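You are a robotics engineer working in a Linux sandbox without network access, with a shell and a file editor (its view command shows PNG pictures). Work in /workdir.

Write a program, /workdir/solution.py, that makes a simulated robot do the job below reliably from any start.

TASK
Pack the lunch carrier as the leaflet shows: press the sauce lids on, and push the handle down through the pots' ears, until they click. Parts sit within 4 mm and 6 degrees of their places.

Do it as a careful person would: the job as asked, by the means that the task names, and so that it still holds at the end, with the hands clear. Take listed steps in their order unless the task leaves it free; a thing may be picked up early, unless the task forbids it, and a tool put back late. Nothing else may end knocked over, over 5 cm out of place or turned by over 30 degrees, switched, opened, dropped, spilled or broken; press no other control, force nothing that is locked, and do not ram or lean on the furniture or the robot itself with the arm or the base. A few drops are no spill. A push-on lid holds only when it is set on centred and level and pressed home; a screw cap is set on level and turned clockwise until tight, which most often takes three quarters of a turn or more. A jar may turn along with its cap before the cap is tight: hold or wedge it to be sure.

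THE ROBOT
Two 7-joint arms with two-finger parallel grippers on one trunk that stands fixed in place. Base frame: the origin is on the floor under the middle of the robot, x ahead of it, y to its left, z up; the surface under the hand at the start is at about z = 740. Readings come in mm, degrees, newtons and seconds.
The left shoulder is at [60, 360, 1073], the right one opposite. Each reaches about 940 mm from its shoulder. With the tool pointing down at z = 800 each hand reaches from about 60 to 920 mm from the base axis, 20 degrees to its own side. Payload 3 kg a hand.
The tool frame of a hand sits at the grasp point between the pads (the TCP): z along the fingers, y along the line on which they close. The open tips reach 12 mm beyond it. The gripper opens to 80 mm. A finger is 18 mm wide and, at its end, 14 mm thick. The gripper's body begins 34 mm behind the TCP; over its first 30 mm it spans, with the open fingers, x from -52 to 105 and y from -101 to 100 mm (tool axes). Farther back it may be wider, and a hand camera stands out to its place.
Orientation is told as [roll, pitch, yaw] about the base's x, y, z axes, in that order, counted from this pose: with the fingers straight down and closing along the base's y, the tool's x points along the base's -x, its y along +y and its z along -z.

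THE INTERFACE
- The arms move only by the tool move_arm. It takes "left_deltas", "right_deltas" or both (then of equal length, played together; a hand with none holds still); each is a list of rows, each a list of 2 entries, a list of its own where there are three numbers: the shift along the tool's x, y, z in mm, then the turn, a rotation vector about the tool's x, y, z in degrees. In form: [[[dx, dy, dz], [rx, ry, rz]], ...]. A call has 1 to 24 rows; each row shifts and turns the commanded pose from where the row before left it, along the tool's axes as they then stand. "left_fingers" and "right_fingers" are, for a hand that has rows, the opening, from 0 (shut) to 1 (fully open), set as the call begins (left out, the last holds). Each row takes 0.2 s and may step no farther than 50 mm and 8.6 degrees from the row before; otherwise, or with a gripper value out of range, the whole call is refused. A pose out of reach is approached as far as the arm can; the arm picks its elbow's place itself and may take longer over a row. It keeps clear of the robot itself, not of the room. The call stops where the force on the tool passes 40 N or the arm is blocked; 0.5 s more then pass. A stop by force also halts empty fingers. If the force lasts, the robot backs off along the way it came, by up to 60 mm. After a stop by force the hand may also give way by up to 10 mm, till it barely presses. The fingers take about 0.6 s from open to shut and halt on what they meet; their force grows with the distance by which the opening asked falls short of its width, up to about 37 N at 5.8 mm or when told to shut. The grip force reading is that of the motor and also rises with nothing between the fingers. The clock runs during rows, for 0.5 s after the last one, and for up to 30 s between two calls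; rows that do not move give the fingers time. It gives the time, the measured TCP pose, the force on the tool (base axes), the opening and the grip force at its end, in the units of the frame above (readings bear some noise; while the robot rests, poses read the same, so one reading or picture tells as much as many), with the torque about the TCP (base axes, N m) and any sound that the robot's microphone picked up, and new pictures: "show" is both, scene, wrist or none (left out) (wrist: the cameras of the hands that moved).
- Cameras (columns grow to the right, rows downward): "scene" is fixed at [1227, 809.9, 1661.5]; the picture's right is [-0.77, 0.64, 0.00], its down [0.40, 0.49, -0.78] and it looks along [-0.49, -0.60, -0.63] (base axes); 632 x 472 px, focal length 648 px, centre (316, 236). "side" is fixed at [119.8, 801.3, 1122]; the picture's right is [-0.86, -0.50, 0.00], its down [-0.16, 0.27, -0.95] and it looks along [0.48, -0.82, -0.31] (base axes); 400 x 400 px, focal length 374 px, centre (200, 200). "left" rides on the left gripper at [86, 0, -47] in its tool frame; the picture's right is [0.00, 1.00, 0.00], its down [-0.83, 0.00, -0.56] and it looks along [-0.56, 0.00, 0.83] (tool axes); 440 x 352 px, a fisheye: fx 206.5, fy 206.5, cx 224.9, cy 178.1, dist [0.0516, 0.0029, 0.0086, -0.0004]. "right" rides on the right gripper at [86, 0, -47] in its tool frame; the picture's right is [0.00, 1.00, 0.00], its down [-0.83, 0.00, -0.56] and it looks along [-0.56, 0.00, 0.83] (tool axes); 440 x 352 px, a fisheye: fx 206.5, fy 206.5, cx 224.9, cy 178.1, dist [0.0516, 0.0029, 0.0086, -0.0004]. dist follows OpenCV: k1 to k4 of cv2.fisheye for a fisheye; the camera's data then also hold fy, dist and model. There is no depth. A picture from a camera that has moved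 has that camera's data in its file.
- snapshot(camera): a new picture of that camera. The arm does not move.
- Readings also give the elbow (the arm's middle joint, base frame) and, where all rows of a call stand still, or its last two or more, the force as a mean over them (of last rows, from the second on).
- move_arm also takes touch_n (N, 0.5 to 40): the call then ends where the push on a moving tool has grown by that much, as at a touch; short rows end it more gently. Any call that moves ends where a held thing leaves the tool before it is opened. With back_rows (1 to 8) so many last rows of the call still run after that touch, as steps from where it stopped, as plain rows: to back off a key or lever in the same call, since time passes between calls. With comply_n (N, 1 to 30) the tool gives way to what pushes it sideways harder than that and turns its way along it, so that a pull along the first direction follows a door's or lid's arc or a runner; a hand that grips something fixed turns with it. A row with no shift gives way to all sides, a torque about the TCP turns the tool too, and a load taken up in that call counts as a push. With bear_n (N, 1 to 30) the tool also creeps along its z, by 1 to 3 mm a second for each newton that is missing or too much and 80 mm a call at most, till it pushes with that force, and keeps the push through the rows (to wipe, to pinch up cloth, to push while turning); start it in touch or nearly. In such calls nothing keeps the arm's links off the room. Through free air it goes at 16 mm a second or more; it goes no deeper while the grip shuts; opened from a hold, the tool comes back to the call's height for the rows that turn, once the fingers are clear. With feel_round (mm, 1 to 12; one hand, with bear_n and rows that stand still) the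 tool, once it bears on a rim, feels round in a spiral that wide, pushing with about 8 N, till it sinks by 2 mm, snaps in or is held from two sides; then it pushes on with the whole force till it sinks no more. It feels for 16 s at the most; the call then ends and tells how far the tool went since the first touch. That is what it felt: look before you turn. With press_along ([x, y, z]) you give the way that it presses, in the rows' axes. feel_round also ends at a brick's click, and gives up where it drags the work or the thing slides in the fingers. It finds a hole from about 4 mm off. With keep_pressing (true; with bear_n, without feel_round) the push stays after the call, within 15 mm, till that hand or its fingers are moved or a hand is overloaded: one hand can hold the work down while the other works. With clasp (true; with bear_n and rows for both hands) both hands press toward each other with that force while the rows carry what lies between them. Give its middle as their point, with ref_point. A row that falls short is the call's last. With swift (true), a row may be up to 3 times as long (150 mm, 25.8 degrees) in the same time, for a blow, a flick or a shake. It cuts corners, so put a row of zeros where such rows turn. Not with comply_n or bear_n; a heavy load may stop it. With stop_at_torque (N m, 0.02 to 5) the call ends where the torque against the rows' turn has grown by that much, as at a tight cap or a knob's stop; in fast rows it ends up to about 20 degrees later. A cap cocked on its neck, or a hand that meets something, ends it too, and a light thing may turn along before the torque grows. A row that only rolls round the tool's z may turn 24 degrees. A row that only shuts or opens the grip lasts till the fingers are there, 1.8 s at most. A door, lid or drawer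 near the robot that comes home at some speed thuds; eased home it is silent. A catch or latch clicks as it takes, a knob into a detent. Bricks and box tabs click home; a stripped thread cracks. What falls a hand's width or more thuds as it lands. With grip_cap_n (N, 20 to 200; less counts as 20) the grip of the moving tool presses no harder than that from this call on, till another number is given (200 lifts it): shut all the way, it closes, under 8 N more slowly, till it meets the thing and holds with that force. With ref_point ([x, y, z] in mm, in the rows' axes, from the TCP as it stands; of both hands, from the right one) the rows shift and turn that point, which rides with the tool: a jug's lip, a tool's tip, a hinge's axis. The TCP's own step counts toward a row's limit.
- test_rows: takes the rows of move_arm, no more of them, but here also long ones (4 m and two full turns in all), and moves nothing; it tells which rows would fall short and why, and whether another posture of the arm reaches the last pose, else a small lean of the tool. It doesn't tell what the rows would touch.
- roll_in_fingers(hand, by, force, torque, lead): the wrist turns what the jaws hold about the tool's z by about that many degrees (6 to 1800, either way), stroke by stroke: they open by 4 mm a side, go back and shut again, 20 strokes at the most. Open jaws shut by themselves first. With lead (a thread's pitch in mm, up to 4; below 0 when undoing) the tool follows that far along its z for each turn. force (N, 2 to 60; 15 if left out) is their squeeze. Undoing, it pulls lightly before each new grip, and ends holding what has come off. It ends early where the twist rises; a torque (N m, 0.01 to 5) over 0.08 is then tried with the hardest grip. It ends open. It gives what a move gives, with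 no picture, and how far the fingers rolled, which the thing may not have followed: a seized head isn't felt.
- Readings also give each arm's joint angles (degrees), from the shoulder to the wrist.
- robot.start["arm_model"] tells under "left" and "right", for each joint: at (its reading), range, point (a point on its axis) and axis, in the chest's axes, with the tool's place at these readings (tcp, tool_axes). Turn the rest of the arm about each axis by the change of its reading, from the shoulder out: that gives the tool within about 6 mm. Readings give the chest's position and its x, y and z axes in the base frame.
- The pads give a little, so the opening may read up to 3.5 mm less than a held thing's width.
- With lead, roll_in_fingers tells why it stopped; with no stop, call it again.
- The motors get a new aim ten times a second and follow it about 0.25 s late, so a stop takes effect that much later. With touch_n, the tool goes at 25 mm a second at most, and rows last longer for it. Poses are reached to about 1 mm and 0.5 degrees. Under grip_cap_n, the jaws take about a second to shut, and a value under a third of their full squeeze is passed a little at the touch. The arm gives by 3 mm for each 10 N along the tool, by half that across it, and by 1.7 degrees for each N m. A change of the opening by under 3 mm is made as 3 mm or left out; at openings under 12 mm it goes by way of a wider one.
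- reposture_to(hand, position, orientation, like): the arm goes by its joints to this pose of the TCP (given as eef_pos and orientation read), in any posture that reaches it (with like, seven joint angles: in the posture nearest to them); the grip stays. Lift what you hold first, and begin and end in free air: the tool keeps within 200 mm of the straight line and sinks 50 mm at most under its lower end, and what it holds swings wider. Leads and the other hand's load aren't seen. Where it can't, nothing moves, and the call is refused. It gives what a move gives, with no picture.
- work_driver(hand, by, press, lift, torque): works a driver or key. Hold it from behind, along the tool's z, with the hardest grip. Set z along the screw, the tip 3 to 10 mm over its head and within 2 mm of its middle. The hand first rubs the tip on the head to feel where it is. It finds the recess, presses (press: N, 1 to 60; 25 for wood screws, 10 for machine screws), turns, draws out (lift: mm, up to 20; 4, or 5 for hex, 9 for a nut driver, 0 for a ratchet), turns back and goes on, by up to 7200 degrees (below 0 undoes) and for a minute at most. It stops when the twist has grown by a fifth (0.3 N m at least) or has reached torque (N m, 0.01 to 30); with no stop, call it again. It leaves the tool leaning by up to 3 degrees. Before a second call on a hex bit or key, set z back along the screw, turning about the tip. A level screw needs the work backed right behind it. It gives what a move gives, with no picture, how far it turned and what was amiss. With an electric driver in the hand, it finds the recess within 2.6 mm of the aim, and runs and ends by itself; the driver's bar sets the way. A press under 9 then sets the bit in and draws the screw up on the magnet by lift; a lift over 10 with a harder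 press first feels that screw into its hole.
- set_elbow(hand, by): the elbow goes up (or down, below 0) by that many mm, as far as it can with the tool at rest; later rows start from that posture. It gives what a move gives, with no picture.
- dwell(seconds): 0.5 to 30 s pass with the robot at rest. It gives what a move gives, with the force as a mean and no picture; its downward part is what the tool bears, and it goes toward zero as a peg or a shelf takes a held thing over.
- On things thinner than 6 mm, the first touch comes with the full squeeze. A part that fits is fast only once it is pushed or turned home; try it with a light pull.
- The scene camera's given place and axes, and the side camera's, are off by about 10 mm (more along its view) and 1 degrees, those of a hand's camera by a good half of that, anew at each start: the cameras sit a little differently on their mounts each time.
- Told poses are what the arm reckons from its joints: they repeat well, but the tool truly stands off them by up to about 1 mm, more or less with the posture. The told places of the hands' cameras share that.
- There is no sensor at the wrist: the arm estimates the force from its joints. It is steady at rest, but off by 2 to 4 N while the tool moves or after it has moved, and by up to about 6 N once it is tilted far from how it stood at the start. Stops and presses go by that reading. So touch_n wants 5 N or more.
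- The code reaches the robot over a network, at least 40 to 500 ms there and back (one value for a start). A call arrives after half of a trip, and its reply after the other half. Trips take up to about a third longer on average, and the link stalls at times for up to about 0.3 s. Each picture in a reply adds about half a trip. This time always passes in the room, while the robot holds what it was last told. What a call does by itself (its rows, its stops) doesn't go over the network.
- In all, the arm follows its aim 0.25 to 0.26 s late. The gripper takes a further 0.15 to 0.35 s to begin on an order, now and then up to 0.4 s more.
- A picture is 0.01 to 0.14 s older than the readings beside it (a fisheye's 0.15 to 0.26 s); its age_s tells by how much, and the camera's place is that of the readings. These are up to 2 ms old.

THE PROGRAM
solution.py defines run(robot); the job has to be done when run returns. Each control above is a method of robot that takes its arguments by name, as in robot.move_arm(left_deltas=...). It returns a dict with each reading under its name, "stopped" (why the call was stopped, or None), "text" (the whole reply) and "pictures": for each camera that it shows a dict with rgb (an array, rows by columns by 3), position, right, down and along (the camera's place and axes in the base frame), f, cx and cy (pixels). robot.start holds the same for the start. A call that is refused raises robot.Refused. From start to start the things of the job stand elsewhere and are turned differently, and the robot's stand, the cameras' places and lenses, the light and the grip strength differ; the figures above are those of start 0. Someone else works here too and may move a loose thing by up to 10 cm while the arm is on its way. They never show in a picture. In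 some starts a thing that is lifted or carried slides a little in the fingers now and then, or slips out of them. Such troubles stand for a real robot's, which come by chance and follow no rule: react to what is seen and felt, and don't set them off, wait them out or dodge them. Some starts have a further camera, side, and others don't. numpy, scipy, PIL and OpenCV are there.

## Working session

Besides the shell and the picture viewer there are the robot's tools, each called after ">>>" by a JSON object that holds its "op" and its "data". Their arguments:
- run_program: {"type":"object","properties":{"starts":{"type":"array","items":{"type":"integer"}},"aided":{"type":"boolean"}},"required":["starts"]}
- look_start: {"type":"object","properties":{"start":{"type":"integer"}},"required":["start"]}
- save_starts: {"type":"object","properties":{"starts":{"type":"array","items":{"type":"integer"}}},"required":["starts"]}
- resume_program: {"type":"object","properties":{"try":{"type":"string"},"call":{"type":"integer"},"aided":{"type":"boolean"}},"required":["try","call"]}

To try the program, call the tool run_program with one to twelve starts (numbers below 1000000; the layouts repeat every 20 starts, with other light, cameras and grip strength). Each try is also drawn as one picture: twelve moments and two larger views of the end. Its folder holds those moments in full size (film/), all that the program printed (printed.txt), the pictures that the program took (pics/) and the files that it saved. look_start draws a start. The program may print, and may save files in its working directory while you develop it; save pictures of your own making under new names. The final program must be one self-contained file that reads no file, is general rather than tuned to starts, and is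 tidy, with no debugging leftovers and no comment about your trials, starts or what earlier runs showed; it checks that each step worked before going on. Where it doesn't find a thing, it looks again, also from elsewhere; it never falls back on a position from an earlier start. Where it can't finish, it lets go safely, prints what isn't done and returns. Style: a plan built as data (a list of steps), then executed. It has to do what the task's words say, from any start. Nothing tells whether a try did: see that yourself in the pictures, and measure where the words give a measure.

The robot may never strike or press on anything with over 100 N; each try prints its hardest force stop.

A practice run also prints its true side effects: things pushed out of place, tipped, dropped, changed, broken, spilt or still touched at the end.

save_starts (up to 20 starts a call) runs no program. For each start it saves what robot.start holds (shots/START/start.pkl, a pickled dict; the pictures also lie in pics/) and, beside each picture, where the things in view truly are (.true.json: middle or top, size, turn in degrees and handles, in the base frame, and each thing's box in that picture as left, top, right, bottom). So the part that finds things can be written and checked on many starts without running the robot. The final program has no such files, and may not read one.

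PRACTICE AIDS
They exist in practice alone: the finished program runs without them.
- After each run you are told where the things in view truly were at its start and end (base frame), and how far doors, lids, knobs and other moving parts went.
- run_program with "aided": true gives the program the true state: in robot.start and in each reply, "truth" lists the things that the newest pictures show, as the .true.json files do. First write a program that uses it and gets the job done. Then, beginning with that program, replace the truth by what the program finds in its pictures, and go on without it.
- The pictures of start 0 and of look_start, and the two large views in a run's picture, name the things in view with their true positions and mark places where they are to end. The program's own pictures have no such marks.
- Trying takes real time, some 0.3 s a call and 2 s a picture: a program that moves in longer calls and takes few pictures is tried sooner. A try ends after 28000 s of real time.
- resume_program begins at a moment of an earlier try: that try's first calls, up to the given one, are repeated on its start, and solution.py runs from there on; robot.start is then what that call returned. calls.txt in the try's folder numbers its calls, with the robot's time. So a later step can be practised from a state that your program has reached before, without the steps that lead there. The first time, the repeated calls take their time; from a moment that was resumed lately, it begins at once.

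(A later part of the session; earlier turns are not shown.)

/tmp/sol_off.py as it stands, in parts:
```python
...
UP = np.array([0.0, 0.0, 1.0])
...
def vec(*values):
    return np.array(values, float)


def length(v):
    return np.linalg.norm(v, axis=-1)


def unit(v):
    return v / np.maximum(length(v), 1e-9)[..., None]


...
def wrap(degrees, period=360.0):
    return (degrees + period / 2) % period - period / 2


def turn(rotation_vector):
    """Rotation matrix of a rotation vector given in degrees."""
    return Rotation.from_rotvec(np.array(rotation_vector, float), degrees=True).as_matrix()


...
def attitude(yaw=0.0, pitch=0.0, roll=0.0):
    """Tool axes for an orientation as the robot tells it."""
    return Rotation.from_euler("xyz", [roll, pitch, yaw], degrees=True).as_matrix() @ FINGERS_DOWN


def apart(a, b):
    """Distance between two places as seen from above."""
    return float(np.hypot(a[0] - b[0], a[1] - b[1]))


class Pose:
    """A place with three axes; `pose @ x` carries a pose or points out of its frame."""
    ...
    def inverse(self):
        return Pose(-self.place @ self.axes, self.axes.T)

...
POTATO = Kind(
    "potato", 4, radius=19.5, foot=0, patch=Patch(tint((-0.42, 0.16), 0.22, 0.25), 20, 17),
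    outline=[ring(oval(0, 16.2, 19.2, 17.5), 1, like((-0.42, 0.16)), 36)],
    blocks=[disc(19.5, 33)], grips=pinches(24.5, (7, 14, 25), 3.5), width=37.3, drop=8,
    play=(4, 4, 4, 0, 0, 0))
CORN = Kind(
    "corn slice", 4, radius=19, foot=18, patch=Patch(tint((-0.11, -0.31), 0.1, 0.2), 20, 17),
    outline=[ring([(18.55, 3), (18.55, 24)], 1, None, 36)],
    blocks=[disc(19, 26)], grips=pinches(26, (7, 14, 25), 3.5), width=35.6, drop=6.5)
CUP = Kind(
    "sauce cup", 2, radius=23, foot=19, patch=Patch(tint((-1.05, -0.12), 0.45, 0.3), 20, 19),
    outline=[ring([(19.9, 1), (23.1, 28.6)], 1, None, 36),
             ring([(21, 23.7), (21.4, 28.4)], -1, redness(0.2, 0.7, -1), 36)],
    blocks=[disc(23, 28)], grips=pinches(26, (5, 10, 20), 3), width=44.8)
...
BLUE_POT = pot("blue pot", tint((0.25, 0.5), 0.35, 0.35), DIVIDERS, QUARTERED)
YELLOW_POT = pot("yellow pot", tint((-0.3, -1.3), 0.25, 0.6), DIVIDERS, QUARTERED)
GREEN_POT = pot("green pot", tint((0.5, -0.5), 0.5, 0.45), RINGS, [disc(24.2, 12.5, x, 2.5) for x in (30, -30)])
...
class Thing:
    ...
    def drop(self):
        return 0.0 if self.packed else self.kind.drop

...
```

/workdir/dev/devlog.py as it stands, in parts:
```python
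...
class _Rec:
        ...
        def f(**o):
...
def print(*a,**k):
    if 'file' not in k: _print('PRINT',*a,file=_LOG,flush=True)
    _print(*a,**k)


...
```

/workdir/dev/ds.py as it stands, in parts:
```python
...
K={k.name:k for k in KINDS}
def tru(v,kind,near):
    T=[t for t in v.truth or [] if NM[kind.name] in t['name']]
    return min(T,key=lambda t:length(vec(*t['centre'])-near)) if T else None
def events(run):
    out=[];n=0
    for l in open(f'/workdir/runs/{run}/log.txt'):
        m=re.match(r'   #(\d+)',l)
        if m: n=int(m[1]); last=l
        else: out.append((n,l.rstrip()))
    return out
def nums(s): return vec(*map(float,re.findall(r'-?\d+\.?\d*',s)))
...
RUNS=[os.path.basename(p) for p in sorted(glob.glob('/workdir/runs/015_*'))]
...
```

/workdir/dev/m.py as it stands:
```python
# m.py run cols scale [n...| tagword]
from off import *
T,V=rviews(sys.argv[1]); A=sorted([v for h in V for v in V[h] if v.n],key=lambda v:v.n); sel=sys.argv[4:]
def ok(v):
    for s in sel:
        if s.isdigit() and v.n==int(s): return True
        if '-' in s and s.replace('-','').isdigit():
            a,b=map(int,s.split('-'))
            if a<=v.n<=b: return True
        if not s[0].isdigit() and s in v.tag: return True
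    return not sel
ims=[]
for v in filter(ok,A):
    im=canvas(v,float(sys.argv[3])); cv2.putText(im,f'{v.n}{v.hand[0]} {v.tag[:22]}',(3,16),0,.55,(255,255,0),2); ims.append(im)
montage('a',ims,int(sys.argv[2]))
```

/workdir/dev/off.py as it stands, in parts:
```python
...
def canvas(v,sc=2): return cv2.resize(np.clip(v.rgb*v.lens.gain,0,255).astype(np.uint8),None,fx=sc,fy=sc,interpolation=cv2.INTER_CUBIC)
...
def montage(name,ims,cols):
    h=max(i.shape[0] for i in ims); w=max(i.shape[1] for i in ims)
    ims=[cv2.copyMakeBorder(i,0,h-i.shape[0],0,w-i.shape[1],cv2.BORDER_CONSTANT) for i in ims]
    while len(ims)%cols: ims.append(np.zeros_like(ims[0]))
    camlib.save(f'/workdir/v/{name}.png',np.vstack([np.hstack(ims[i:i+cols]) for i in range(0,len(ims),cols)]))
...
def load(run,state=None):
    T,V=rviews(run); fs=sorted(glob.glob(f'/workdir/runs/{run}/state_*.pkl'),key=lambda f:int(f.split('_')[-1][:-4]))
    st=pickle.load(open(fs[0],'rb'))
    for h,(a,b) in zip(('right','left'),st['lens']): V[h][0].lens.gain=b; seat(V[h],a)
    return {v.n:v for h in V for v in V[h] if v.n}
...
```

View /workdir/v/a.png

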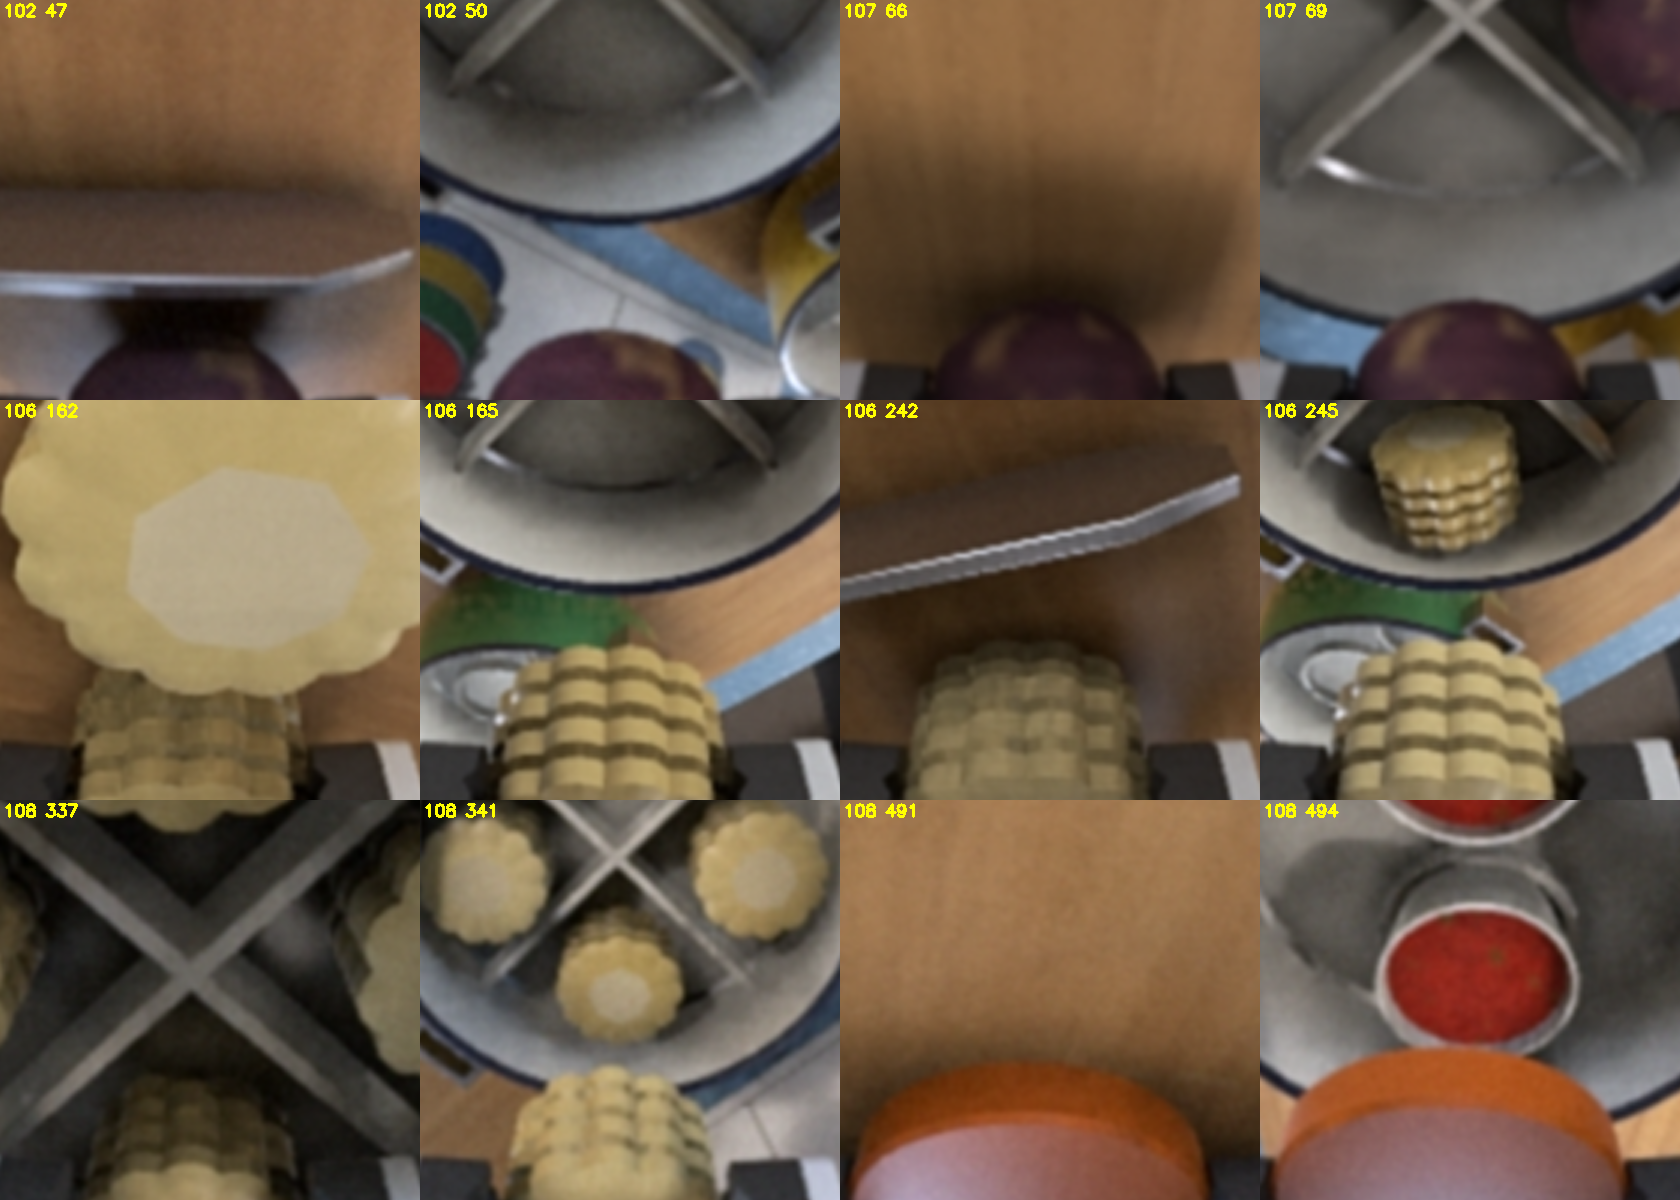

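```bash
cd /workdir/dev; cat > t1.py <<'EOF'
from ds import *
ims=[]
for run,a,b in [('102',47,50),('107',66,69),('106',162,165),('106',242,245),('108',337,341),('108',491,494)]:
    A=load('015_start'+run)
    for n in (a,b):
        im=canvas(A[n],2.5)[500:880,370:750].copy(); cv2.putText(im,f'{run} {n}',(3,16),0,.55,(255,255,0),2); ims.append(im)
montage('a',ims,4)
EOF
python3 t1.py
```

```text
(no output)
```

View /workdir/v/a.png

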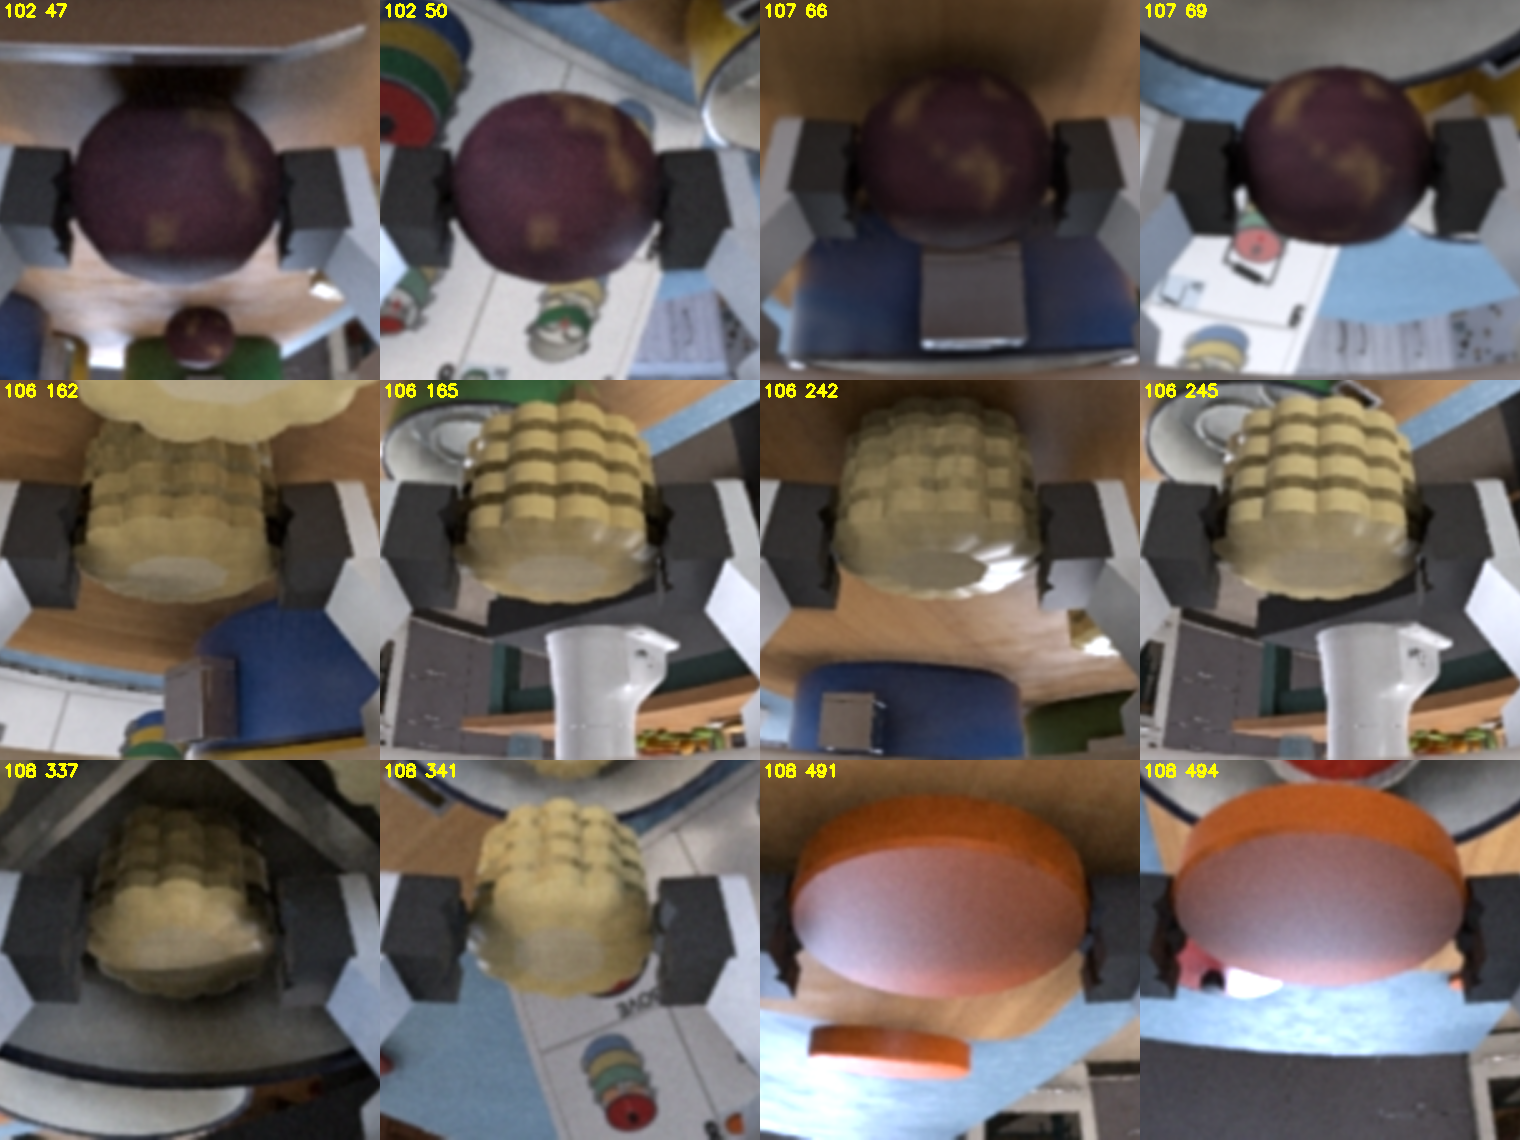

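```bash
cd /workdir/dev; cat >> ds.py <<'EOF'
HOLDER={'potato':BLUE_POT,'corn slice':YELLOW_POT,'sauce cup':GREEN_POT,'yellow pot':BLUE_POT,'green pot':YELLOW_POT,'red lid':GREEN_POT,'sauce lid':CUP}
def checks(run,A):
    out=[];used=False;regrip=False
    for n,l in events(run):
        if l.startswith('TAG take'): used=False; take=l
        if l.startswith('HOLD'): used='used True' in l
        if l.startswith('LOWER'): end=nums(re.search(r'end \[(.*?)\]',l)[1]); isat=nums(re.search(r'is \[(.*?)\]',l)[1])
        m=re.match(r'CHECK ([a-z ]+) err \[(.*?)\]y(\S+?)t(\S+) agree (\S+)',l)
        if m and m[1]!='handle':
            k=K[m[1]]; ns=sorted(q for q in A if q<=n)[-2:]; v=A[ns[-1]]
            t=tru(v,k,end+15*UP); h=tru(v,HOLDER[k.name],end)
            if not t or not h: continue
            z0=nums(re.search(r'\[(.*?)\]',take)[1])
            out.append(dict(run=run,n=n,kind=k,views=[A[q] for q in ns],t=t,h=h,used=used,regrip=apart(z0,end)<30,end=end,isat=isat,est=nums(m[2]),agree=float(m[5])))
    return out
def true_err(c):
    k=c['kind']; q=(vec(*c['t']['centre'])-vec(*c['h']['centre']))@turn(UP*c['h']['yaw'])
    if k in(POTATO,CORN): q[:2]-=27*np.sign(q[:2])
    if k is CUP: q[0]-=30*np.sign(q[0])
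    return q
EOF
sed -i 's/^if __name__==.__main__.:/if __name__=="__main__" and len(sys.argv)<2:/' ds.py
cat > t2.py <<'EOF'
from ds import *
from collections import defaultdict
S=defaultdict(list)
for run in RUNS:
    A=load(run)
    for c in checks(run,A):
        q=true_err(c)
        if not c['regrip']: S[c['kind'].name,c['used']].append(f"{length(q[:2]):.1f}/{length(c['est'][:2]):.1f}"+(f"y{wrap(c['t']['yaw']-c['h']['yaw'],180):.0f}" if c['kind'].wall else ''))
        else: S[c['kind'].name,'regrip'].append(f"{length(q[:2]):.1f}/{length(c['est'][:2]):.1f}")
for k in sorted(S,key=str): print(k,' '.join(S[k]))
EOF
python3 t2.py; cd ..; grep -h -B3 'left the tool' runs/015_*/log.txt | grep -v PRINT| cut -c1-200 | head -40
```

```text
('corn slice', 'regrip') 5.0/5.9 5.7/4.6 6.4/5.0 3.7/5.5 3.5/2.7 1.6/0.9 0.7/4.3
('corn slice', False) 0.7/1.4 2.1/1.4 2.5/1.0 0.8/1.1 0.7/1.6 0.8/0.2 1.5/0.7 1.5/0.7 0.9/1.9 1.8/1.6 2.2/1.2 1.6/2.3 0.1/1.0
('corn slice', True) 2.1/1.7 1.5/2.5 1.5/1.3 2.9/5.6 1.6/5.0 3.9/4.4 3.0/3.6 0.7/1.1 1.6/1.5 3.1/4.3 0.1/0.7 1.6/2.9 2.7/3.8 1.1/2.2 2.7/3.6 3.2/4.2 1.6/4.6
('green pot', 'regrip') 1.4/1.7 1.4/2.3 1.0/2.0 2.2/2.4 1.4/2.4
('green pot', False) 1.4/2.3y2
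('green pot', True) 1.4/1.4y3 1.4/1.8y-1
('potato', 'regrip') 2.5/1.3 6.4/4.4 0.7/0.9
('potato', False) 3.0/1.7 1.0/1.6 2.0/1.7 1.0/0.8 0.8/0.9 1.4/0.9 1.0/1.8 1.4/2.4 2.0/1.6 1.0/0.9 1.0/0.1 1.4/3.0 0.0/0.3 1.0/0.4 1.0/1.0 4.3/4.1 2.2/1.3 0.0/0.5 1.4/1.6 2.2/1.3 0.0/1.6 1.1/1.6 0.7/1.1 2.1/1.3 2.9/2.8 3.2/2.1 2.0/1.6 1.0/0.6 0.0/0.4 0.0/1.2 0.0/1.4 1.0/0.3 1.0/2.7 0.0/0.4 2.1/1.0 1.1/0.7 1.0/0.5 1.0/0.2 1.0/0.5 1.0/1.9 1.4/0.9 2.8/2.0
('potato', True) 5.2/4.0 3.4/4.4 5.8/5.0
('red lid', False) 1.4/0.7 2.2/2.1 2.0/1.2
('sauce cup', False) 1.0/0.9 1.5/1.4 2.3/2.1 0.9/0.8 1.7/1.5 0.6/0.7
('sauce lid', False) 0.0/1.5 0.0/1.2 0.0/1.9 0.0/1.6 0.0/0.5
('sauce lid', True) 0.0/1.9
('yellow pot', 'regrip') 1.4/2.6 2.0/2.6 0.0/1.2 1.4/0.7 2.0/1.4 1.4/2.5 1.0/2.4 1.4/2.0 1.4/2.0 1.0/0.6 2.2/1.4
('yellow pot', False) 1.0/1.6y1 1.0/1.3y1 1.4/2.7y1 1.0/0.4y0 1.4/1.7y0 1.4/2.3y2
('yellow pot', True) 2.0/3.5y2 2.2/2.1y0 1.4/1.9y0
   #145 r t257 n1  {'show': 'wrist'} [616.0, -53.5, 886.0] [0.0, -7.1, 133.6] F [-0.6, -1.5, 0.5] g 35.9 18.9
HOLD potato slide(tool) [-0.3  0.1  0.4] rot [0. 0. 0.] agree 0.91 used False | true-est [ 0.6 -0.3  1.3] tilt 2
FOLLOW True blue pot[675.7 -43.4 747.9]y-1.5t0.1 moved [ 0.2 -0.2] 0.0 agree 0.62 | true-est [ 1.3 -0.6  0.1] tilt 0 yaw -0.5
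   #146 r t259 n3   [652.6, -17.9, 831.0] [-0.1, -7.2, 133.7] F [-0.7, -1.1, 1.8] g 24.1 0.0 stopped in row 3 (right hand): the held thing left the tool; the commanded pose is now the measured one
--
   #102 r t202 n8  {'touch_n': 7} [618.9, -171.7, 784.7] [0.0, 7.0, 44.3] F [1.0, 3.2, -0.8] g 42.4 0.0
   #103 r t205 n5  {'grip_cap_n': 20.0, 'fingers': 0.0} [618.9, -171.7, 785.1] [0.0, 7.0, 44.3] F [1.3, 2.7, -0.2] g 35.2 18.4
   #104 r t206 n1  {'show': 'wrist'} [618.9, -171.7, 785.1] [0.0, 7.0, 44.3] F [1.2, 2.8, -0.2] g 35.2 18.5
   #105 r t208 n6   [619.0, -171.7, 802.1] [0.1, 7.2, 44.3] F [0.7, 1.0, -0.9] g 14.0 0.0 stopped in row 4 (right hand): the held thing left the tool; the commanded pose is now the measured one
--
HOLD corn slice slide(tool) [ 4.1 -0.5 -1.9] rot [-2.9 -0.7  0.3] agree 0.69 used True | true-est [-11.6   7.2  -2.6] tilt 4
FOLLOW True yellow pot[ 642.7 -146.8  792.6]y90.8t0.0 moved [0.  0.2] 0.0 agree 0.78 | true-est [-0.7 -0.2  0.4] tilt 0 yaw 0.2
   #185 r t321 n3   [614.5, -121.8, 873.8] [-3.1, -6.5, 136.2] F [1.0, -0.5, 4.5] g 34.0 16.7
   #186 r t322 n2   [613.0, -120.5, 847.0] [-2.8, -6.6, 135.9] F [-0.4, 0.7, 0.9] g 19.8 0.1 stopped in row 2 (right hand): the held thing left the tool; the commanded pose is now the measured one
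--
   #310 r t544 n1  {'show': 'wrist'} [627.8, -248.0, 870.1] [0.5, -7.3, 137.0] F [-1.5, 0.8, 0.6] g 40.3 0.2
   #311 r t545 n1   [624.9, -246.0, 850.2] [0.5, -7.3, 137.0] F [-2.4, 0.1, -0.2] g 40.3 0.1
   #312 r t547 n7  {'touch_n': 7} [623.7, -244.2, 830.7] [0.5, -7.3, 137.0] F [-1.0, -0.1, -0.8] g 40.3 0.0
   #313 r t548 n5  {'grip_cap_n': 20.0, 'fingers': 0.0} [623.4, -244.6, 830.9] [0.2, -7.1, 137.0] F [1.9, 0.1, -0.8] g 16.0 1.0 stopped in row 3 (right hand): the held thing left the tool; the command
--
HOLD corn slice slide(tool) [-1.4  0.8 -2.8] rot [-3.3 -1.5  0.2] agree 0.59 used True | true-est [-8.6  7.9 -3.6] tilt 2
FOLLOW True yellow pot[ 642.6 -196.1  793.2]y91.5t0.0 moved [-0.4  0.2] 0.0 agree 0.77 | true-est [-0.6  0.1 -0.2] tilt 0 yaw 0.5
   #246 r t496 n2   [617.2, -172.6, 872.8] [-3.5, -5.6, 136.9] F [-3.0, -1.4, 3.9] g 32.5 18.0
   #247 r t498 n2   [617.2, -173.8, 847.9] [-3.5, -5.2, 136.8] F [-1.6, -0.9, 1.8] g 26.9 0.1 stopped in row 2 (right hand): the held thing left the tool; the commanded pose is now the measured one
```

```bash
cd /workdir/dev; cat > t3.py <<'EOF'
from ds import *
for kind in (POTATO,CORN):
  D=[]
  for run in RUNS:
    A=load(run); R={n:r for n,_,_,r in rec.load(run)}; ev=events(run)
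    for c in checks(run,A):
        if c['kind'] is not kind or c['regrip']: continue
        nl=max(n for n,l in ev if l.startswith('LOWER') and n<c['n']); nh=max(n for n,l in ev if l.startswith('HOLD') and n<nl)
        v=A[nh]; h=v.hand; r=R[nl]; P=Pose(r[h+'_eef_pos'],attitude(*r[h+'_orientation'][::-1]))
        t=tru(v,kind,v.hand_pose.place); q=v.hand_pose.inverse@vec(*t['centre']); rel=P@q
        h0=tru(v,HOLDER[kind.name],c['end']); pm=vec(*c['h']['centre'])-vec(*h0['centre'])
        d=vec(*c['t']['centre'])-rel; rad=unit((rel-vec(*h0['centre']))*[1,1,0]); tan=np.cross(UP,rad)
        q0=(rel-vec(*h0['centre']))@turn(UP*h0['yaw']); sg=np.sign(q0[:2]); e0=q0[:2]-27*sg
        e=true_err(c)[:2]; f=lambda e:vec((e*sg).sum(),(e*sg)@[-1,1]*sg.prod())/2**.5
        D.append([*f(e0),d@rad,d@tan,d[2],*f(e),length(pm[:2]),q[1]])
        if length(e)>2.7: print(run,c['n'],c['used'],'at release',f(e0).round(1),'drop',vec(d@rad,d@tan,d[2]).round(1),'pot',pm,'final',f(e).round(1),'tilt',t['tilt'],'y',q[1].round(1),r[h+'_force'],R[nl+1][h+'_force'])
  D=np.array(D); print(kind.name,len(D),'rel(rad,tan) drop(rad,tan,z) final(rad,tan) pot y\n',D.mean(0),'\n',D.std(0))
EOF
python3 t3.py
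```

```text
015_start101 58 False at release [2.9 1.1] drop [-0.8  1.1 -7.4] pot [0. 0. 0.] final [2.1 2.1] tilt 1 y -0.7 [-0.2, 0.7, 1.8] [0.5, 0.8, 0.3]
015_start102 58 True at release [6.1 1.5] drop [ 1.6 -0.6 -6. ] pot [2. 2. 0.] final [4.9 1.6] tilt 1 y 0.7 [-2.7, -1.1, 5.9] [-0.6, 0.6, 1.0]
015_start102 115 True at release [-2.3  2.1] drop [  0.1   0.5 -11.1] pot [0. 0. 0.] final [-2.2  2.6] tilt 1 y 0.6 [0.3, -1.7, 0.8] [-0.5, -1.6, 0.6]
015_start106 115 False at release [ 1.4 -1.3] drop [-0.7  0.5 -7.5] pot [3. 1. 0.] final [-0.8 -4.2] tilt 0 y -1.5 [-0.4, 0.3, 1.0] [-0.4, 0.3, 1.4]
015_start107 77 True at release [ 5.2 -1.1] drop [ 1.1  0.4 -5.5] pot [ 2. -1.  0.] final [5.7 1.4] tilt 1 y -1.1 [-3.3, -1.5, 4.4] [-0.1, -0.9, 1.2]
015_start109 130 False at release [-2.1  3.3] drop [ 0.2 -1.1 -7.6] pot [0. 0. 0.] final [-1.9  2.2] tilt 161 y -1.8 [-0.5, 1.0, 2.6] [0.1, 0.5, 1.6]
015_start109 194 False at release [-2.3  2. ] drop [-0.5 -0.4 -7.7] pot [0. 0. 0.] final [-2.7  1.6] tilt 162 y -1.6 [-0.4, -0.1, 2.5] [-0.4, -0.1, 2.8]
015_start119 152 False at release [-2.   0.3] drop [-0.8 -0.3 -6.7] pot [0. 0. 0.] final [-2.8 -0. ] tilt 0 y -0.9 [1.4, 0.6, 0.4] [1.5, 0.8, 0.5]
potato 45 rel(rad,tan) drop(rad,tan,z) final(rad,tan) pot y
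 [ 0.49  0.15 -0.08 -0.16 -7.93  0.31 -0.02  0.18 -0.21] 
 [1.68 1.1  0.56 0.53 0.89 1.59 1.22 0.69 0.67]
015_start106 173 True at release [ 4.2 -1.9] drop [-0.7 -0.3 -5.1] pot [1. 2. 0.] final [2.8 0.7] tilt 0 y 0.4 [-0.2, 0.6, 2.4] [-0.6, 1.1, 1.9]
015_start109 359 True at release [-4.1 -2.5] drop [ 1.3 -0.1 -5.5] pot [0. 0. 0.] final [-2.8 -2.7] tilt 1 y -0.1 [-1.3, -2.1, 2.9] [-1.7, -1.6, 2.4]
015_start110 154 True at release [-3.1  0.3] drop [ 0.2 -1.7 -5.7] pot [3. 2. 0.] final [-2.1  2.1] tilt 0 y 0.2 [-1.9, -0.9, 3.8] [1.0, -0.8, 4.3]
015_start111 215 True at release [-3.1 -1. ] drop [ 0.2 -0.3 -6.6] pot [0. 0. 0.] final [-2.8 -1.2] tilt 0 y 0.1 [-1.8, 0.8, 1.0] [-1.7, 0.8, 1.2]
015_start114 261 True at release [-2.8  0.5] drop [ 0.  -0.8 -4.8] pot [0. 0. 0.] final [-2.7 -0.4] tilt 0 y 0.4 [-0.9, -0.3, 2.0] [-0.4, -0.1, 2.3]
015_start114 430 True at release [-2.8 -1. ] drop [ 1.3  2.3 -5.9] pot [ 2. -2.  0.] final [-1.4 -2.8] tilt 0 y -0.4 [1.0, 0.9, 3.0] [0.6, 1.1, 3.1]
corn slice 30 rel(rad,tan) drop(rad,tan,z) final(rad,tan) pot y
 [-0.9  -0.4   0.46 -0.05 -6.12 -0.49 -0.56  0.62 -0.04] 
 [1.66 0.91 0.77 0.71 1.13 1.38 1.2  1.12 0.44]
```

```bash
cd /workdir; sed -n '/#104 /,/#116 /p' runs/015_start106/log.txt | cut -c1-200; sed -n '/#142 /,/#156 /p' runs/015_start110/log.txt | cut -c1-200; cd dev; python3 m.py 015_start106 3 1.2 107 114 115
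```

```text
   #104 r t192 n1  {'show': 'wrist'} [646.5, -279.2, 772.1] [0.2, -7.2, 90.0] F [-0.2, 1.2, 0.7] g 37.4 17.9
   #105 r t194 n6   [646.6, -279.4, 797.1] [0.2, -7.2, 90.0] F [-0.2, -0.2, -0.6] g 37.4 17.9
TOOK True potato[ 646.5 -275.9  748. ]y90.0t0.0 | true-est [-0.5  0.9 24.6] tilt 0
TAG set potato
   #106 r t200 n23   [665.3, -175.3, 876.4] [0.4, -7.1, -45.1] F [-0.7, -0.1, 1.5] g 37.4 17.6
   #107 r t200 n1  {'show': 'wrist'} [665.3, -175.2, 876.4] [0.4, -7.1, -45.5] F [-0.6, -0.4, 1.5] g 37.4 18.0
HOLD potato slide(tool) [-0.6 -1.4  0.5] rot [0. 0. 0.] agree 0.95 used False | true-est [-0.6 -1.6  0.3] tilt 0
FOLLOW True blue pot[ 641.  -150.3  747.6]y89.5t0.1 moved [ 0.1 -0.2] 0.0 agree 0.83 | true-est [-1.   0.3  0.4] tilt 0 yaw 0.5
   #108 r t201 n2   [665.4, -175.6, 828.7] [0.4, -7.1, -45.6] F [-0.3, 0.2, 1.5] g 37.4 18.0
   #109 r t202 n2   [665.3, -175.5, 804.2] [0.4, -7.1, -45.6] F [0.6, 0.7, 1.0] g 37.4 18.4
   #110 r t205 n9  {'touch_n': 7} [665.4, -175.1, 783.9] [0.4, -7.1, -45.6] F [-0.4, 0.3, 1.0] g 37.4 18.2
LOWER short -0.3 end [ 667.8 -177.5  752.1]y-45.5t0.1 is [ 667.7 -177.2  759.8]y-45.6t0.2
   #111 r t206 n5  {'fingers': 0.53} [665.5, -175.0, 784.0] [-0.1, -7.1, -45.5] F [-0.4, 0.3, 1.4] g 42.4 0.0
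   #112 r t208 n6   [661.0, -171.3, 828.6] [-0.1, -7.1, -45.5] F [0.8, 0.9, -0.1] g 42.4 0.0
TAG inspect potato
   #113 r t209 n1  {'show': 'wrist'} [661.1, -171.3, 828.9] [-0.1, -7.1, -45.5] F [0.8, 0.8, 0.0] g 42.4 0.0
   #114 r t211 n6   [660.4, -171.7, 908.7] [-0.1, -0.1, -45.4] F [-1.4, 0.9, 0.0] g 42.4 0.0
   #115 r t212 n1  {'show': 'wrist'} [660.6, -171.5, 908.9] [-0.1, -0.1, -45.4] F [-1.3, 0.8, 0.0] g 42.4 0.1
FOLLOW True blue pot[ 643.6 -148.9  747.6]y91.5t0.1 moved [2.6 1.3] 2.0 agree 0.78 | true-est [-0.6 -0.   0.4] tilt 0 yaw -0.5
CHECK potato err [-2.4  3.3  1.1]y0.0t0.0 agree 0.84 | true-est [-1.1 -0.2 -0.6] tilt 0
INSPECT False
STATE 115
TAG take right cost 119 potato[ 668.1 -177.8  752.1]y91.5t0.0 pick [ 665.6 -175.3  784.6]rpy[  0.   7. 136.] put [ 668.8 -172.9  784.6]rpy[ -0.   7. 136.]
   #116 r t217 n24  {'fingers': 0.54} [664.7, -174.4, 913.8] [-1.6, 6.5, 122.1] F [-0.8, 1.5, 0.5] g 42.4 0.1
   #142 r t293 n1  {'show': 'wrist'} [483.4, -367.0, 773.7] [0.2, -7.1, 30.0] F [-1.2, -1.1, 0.6] g 35.2 16.4
   #143 r t295 n6   [483.2, -367.4, 798.9] [0.2, -7.1, 29.9] F [0.2, -1.8, -0.3] g 35.2 16.1
TOOK True corn slice[ 486.7 -365.6  748. ]y30.0t0.0 | true-est [ 0.3 -0.4 25. ] tilt 0
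TAG set corn slice
   #144 r t301 n24   [615.0, -175.2, 888.1] [0.2, -7.0, 134.6] F [-0.1, -0.5, 0.2] g 35.2 16.5
   #145 r t302 n1   [614.8, -175.4, 882.5] [0.2, -6.9, 135.1] F [0.5, -0.9, 0.1] g 35.2 16.7
   #146 r t303 n1  {'show': 'wrist'} [614.8, -175.4, 882.7] [0.2, -7.0, 135.1] F [0.5, -1.0, 0.1] g 35.2 16.5
HOLD corn slice slide(tool) [-2.8 -0.8 -1.2] rot [ 3.7  2.9 -0.4] agree 0.71 used True | true-est [ 2.2 -2.4 -1.5] tilt 0
FOLLOW True yellow pot[ 639.5 -200.2  793.3]y90.0t0.0 moved [ 0.2 -0.8] 0.0 agree 0.81 | true-est [ 0.5 -0.8 -0.3] tilt 0 yaw 0.0
   #147 r t305 n3   [618.6, -177.8, 873.0] [4.0, -10.1, 134.2] F [0.3, -1.3, 0.3] g 35.2 16.6
   #148 r t306 n2   [618.6, -178.2, 848.0] [4.0, -10.1, 134.2] F [-0.5, -0.3, 0.0] g 35.2 16.6
   #149 r t308 n8  {'touch_n': 7} [618.8, -178.7, 829.1] [3.9, -10.1, 134.2] F [-1.9, -0.9, 3.8] g 35.0 16.4
LOWER short 1.0 end [ 612.5 -173.2  797.8]y135.0t0.0 is [ 612.9 -173.9  805.4]y134.8t0.1
   #150 r t311 n5  {'fingers': 0.51} [619.7, -178.4, 829.1] [3.6, -9.9, 134.2] F [1.0, -0.8, 4.3] g 41.3 0.3
   #151 r t313 n7   [626.2, -181.8, 871.6] [3.8, -10.1, 134.2] F [-0.2, -0.8, -0.8] g 41.1 0.1
TAG inspect corn slice
   #152 r t314 n1  {'show': 'wrist'} [626.1, -181.7, 871.7] [3.9, -10.1, 134.2] F [-0.2, -0.7, -0.7] g 41.1 0.0
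   #153 r t316 n6   [626.3, -181.9, 951.7] [0.1, 0.1, 134.4] F [0.0, -1.4, 0.6] g 41.1 0.0
   #154 r t317 n1  {'show': 'wrist'} [626.3, -181.9, 951.7] [0.2, 0.1, 134.4] F [-0.1, -1.4, 0.7] g 41.1 0.0
FOLLOW True yellow pot[ 642.4 -198.2  793.3]y89.5t0.0 moved [2.9 2. ] -0.5 agree 0.75 | true-est [ 0.6 -0.8 -0.3] tilt 0 yaw 0.5
CHECK corn slice err [-3.6  0.1  0.1]y0.0t1.3 agree 0.78 | true-est [ 0.6 -0.2  0.1] tilt 0
INSPECT False
STATE 154
TAG take right cost 93 corn slice[ 615.5 -174.5  797.8]y89.5t0.0 pick [ 618.  -177.   830.3]rpy[  0.  -7. 135.] put [ 618.1 -173.5  830.3]rpy[  0.  -7. 134.]
   #155 r t319 n1  {'fingers': 0.52} [618.0, -176.5, 960.0] [0.1, -6.7, 134.5] F [0.6, -1.8, 0.9] g 41.1 0.0
   #156 r t320 n1  {'show': 'wrist'} [618.1, -176.5, 959.8] [0.1, -6.8, 134.4] F [0.5, -1.6, 0.7] g 41.1 0.1
```

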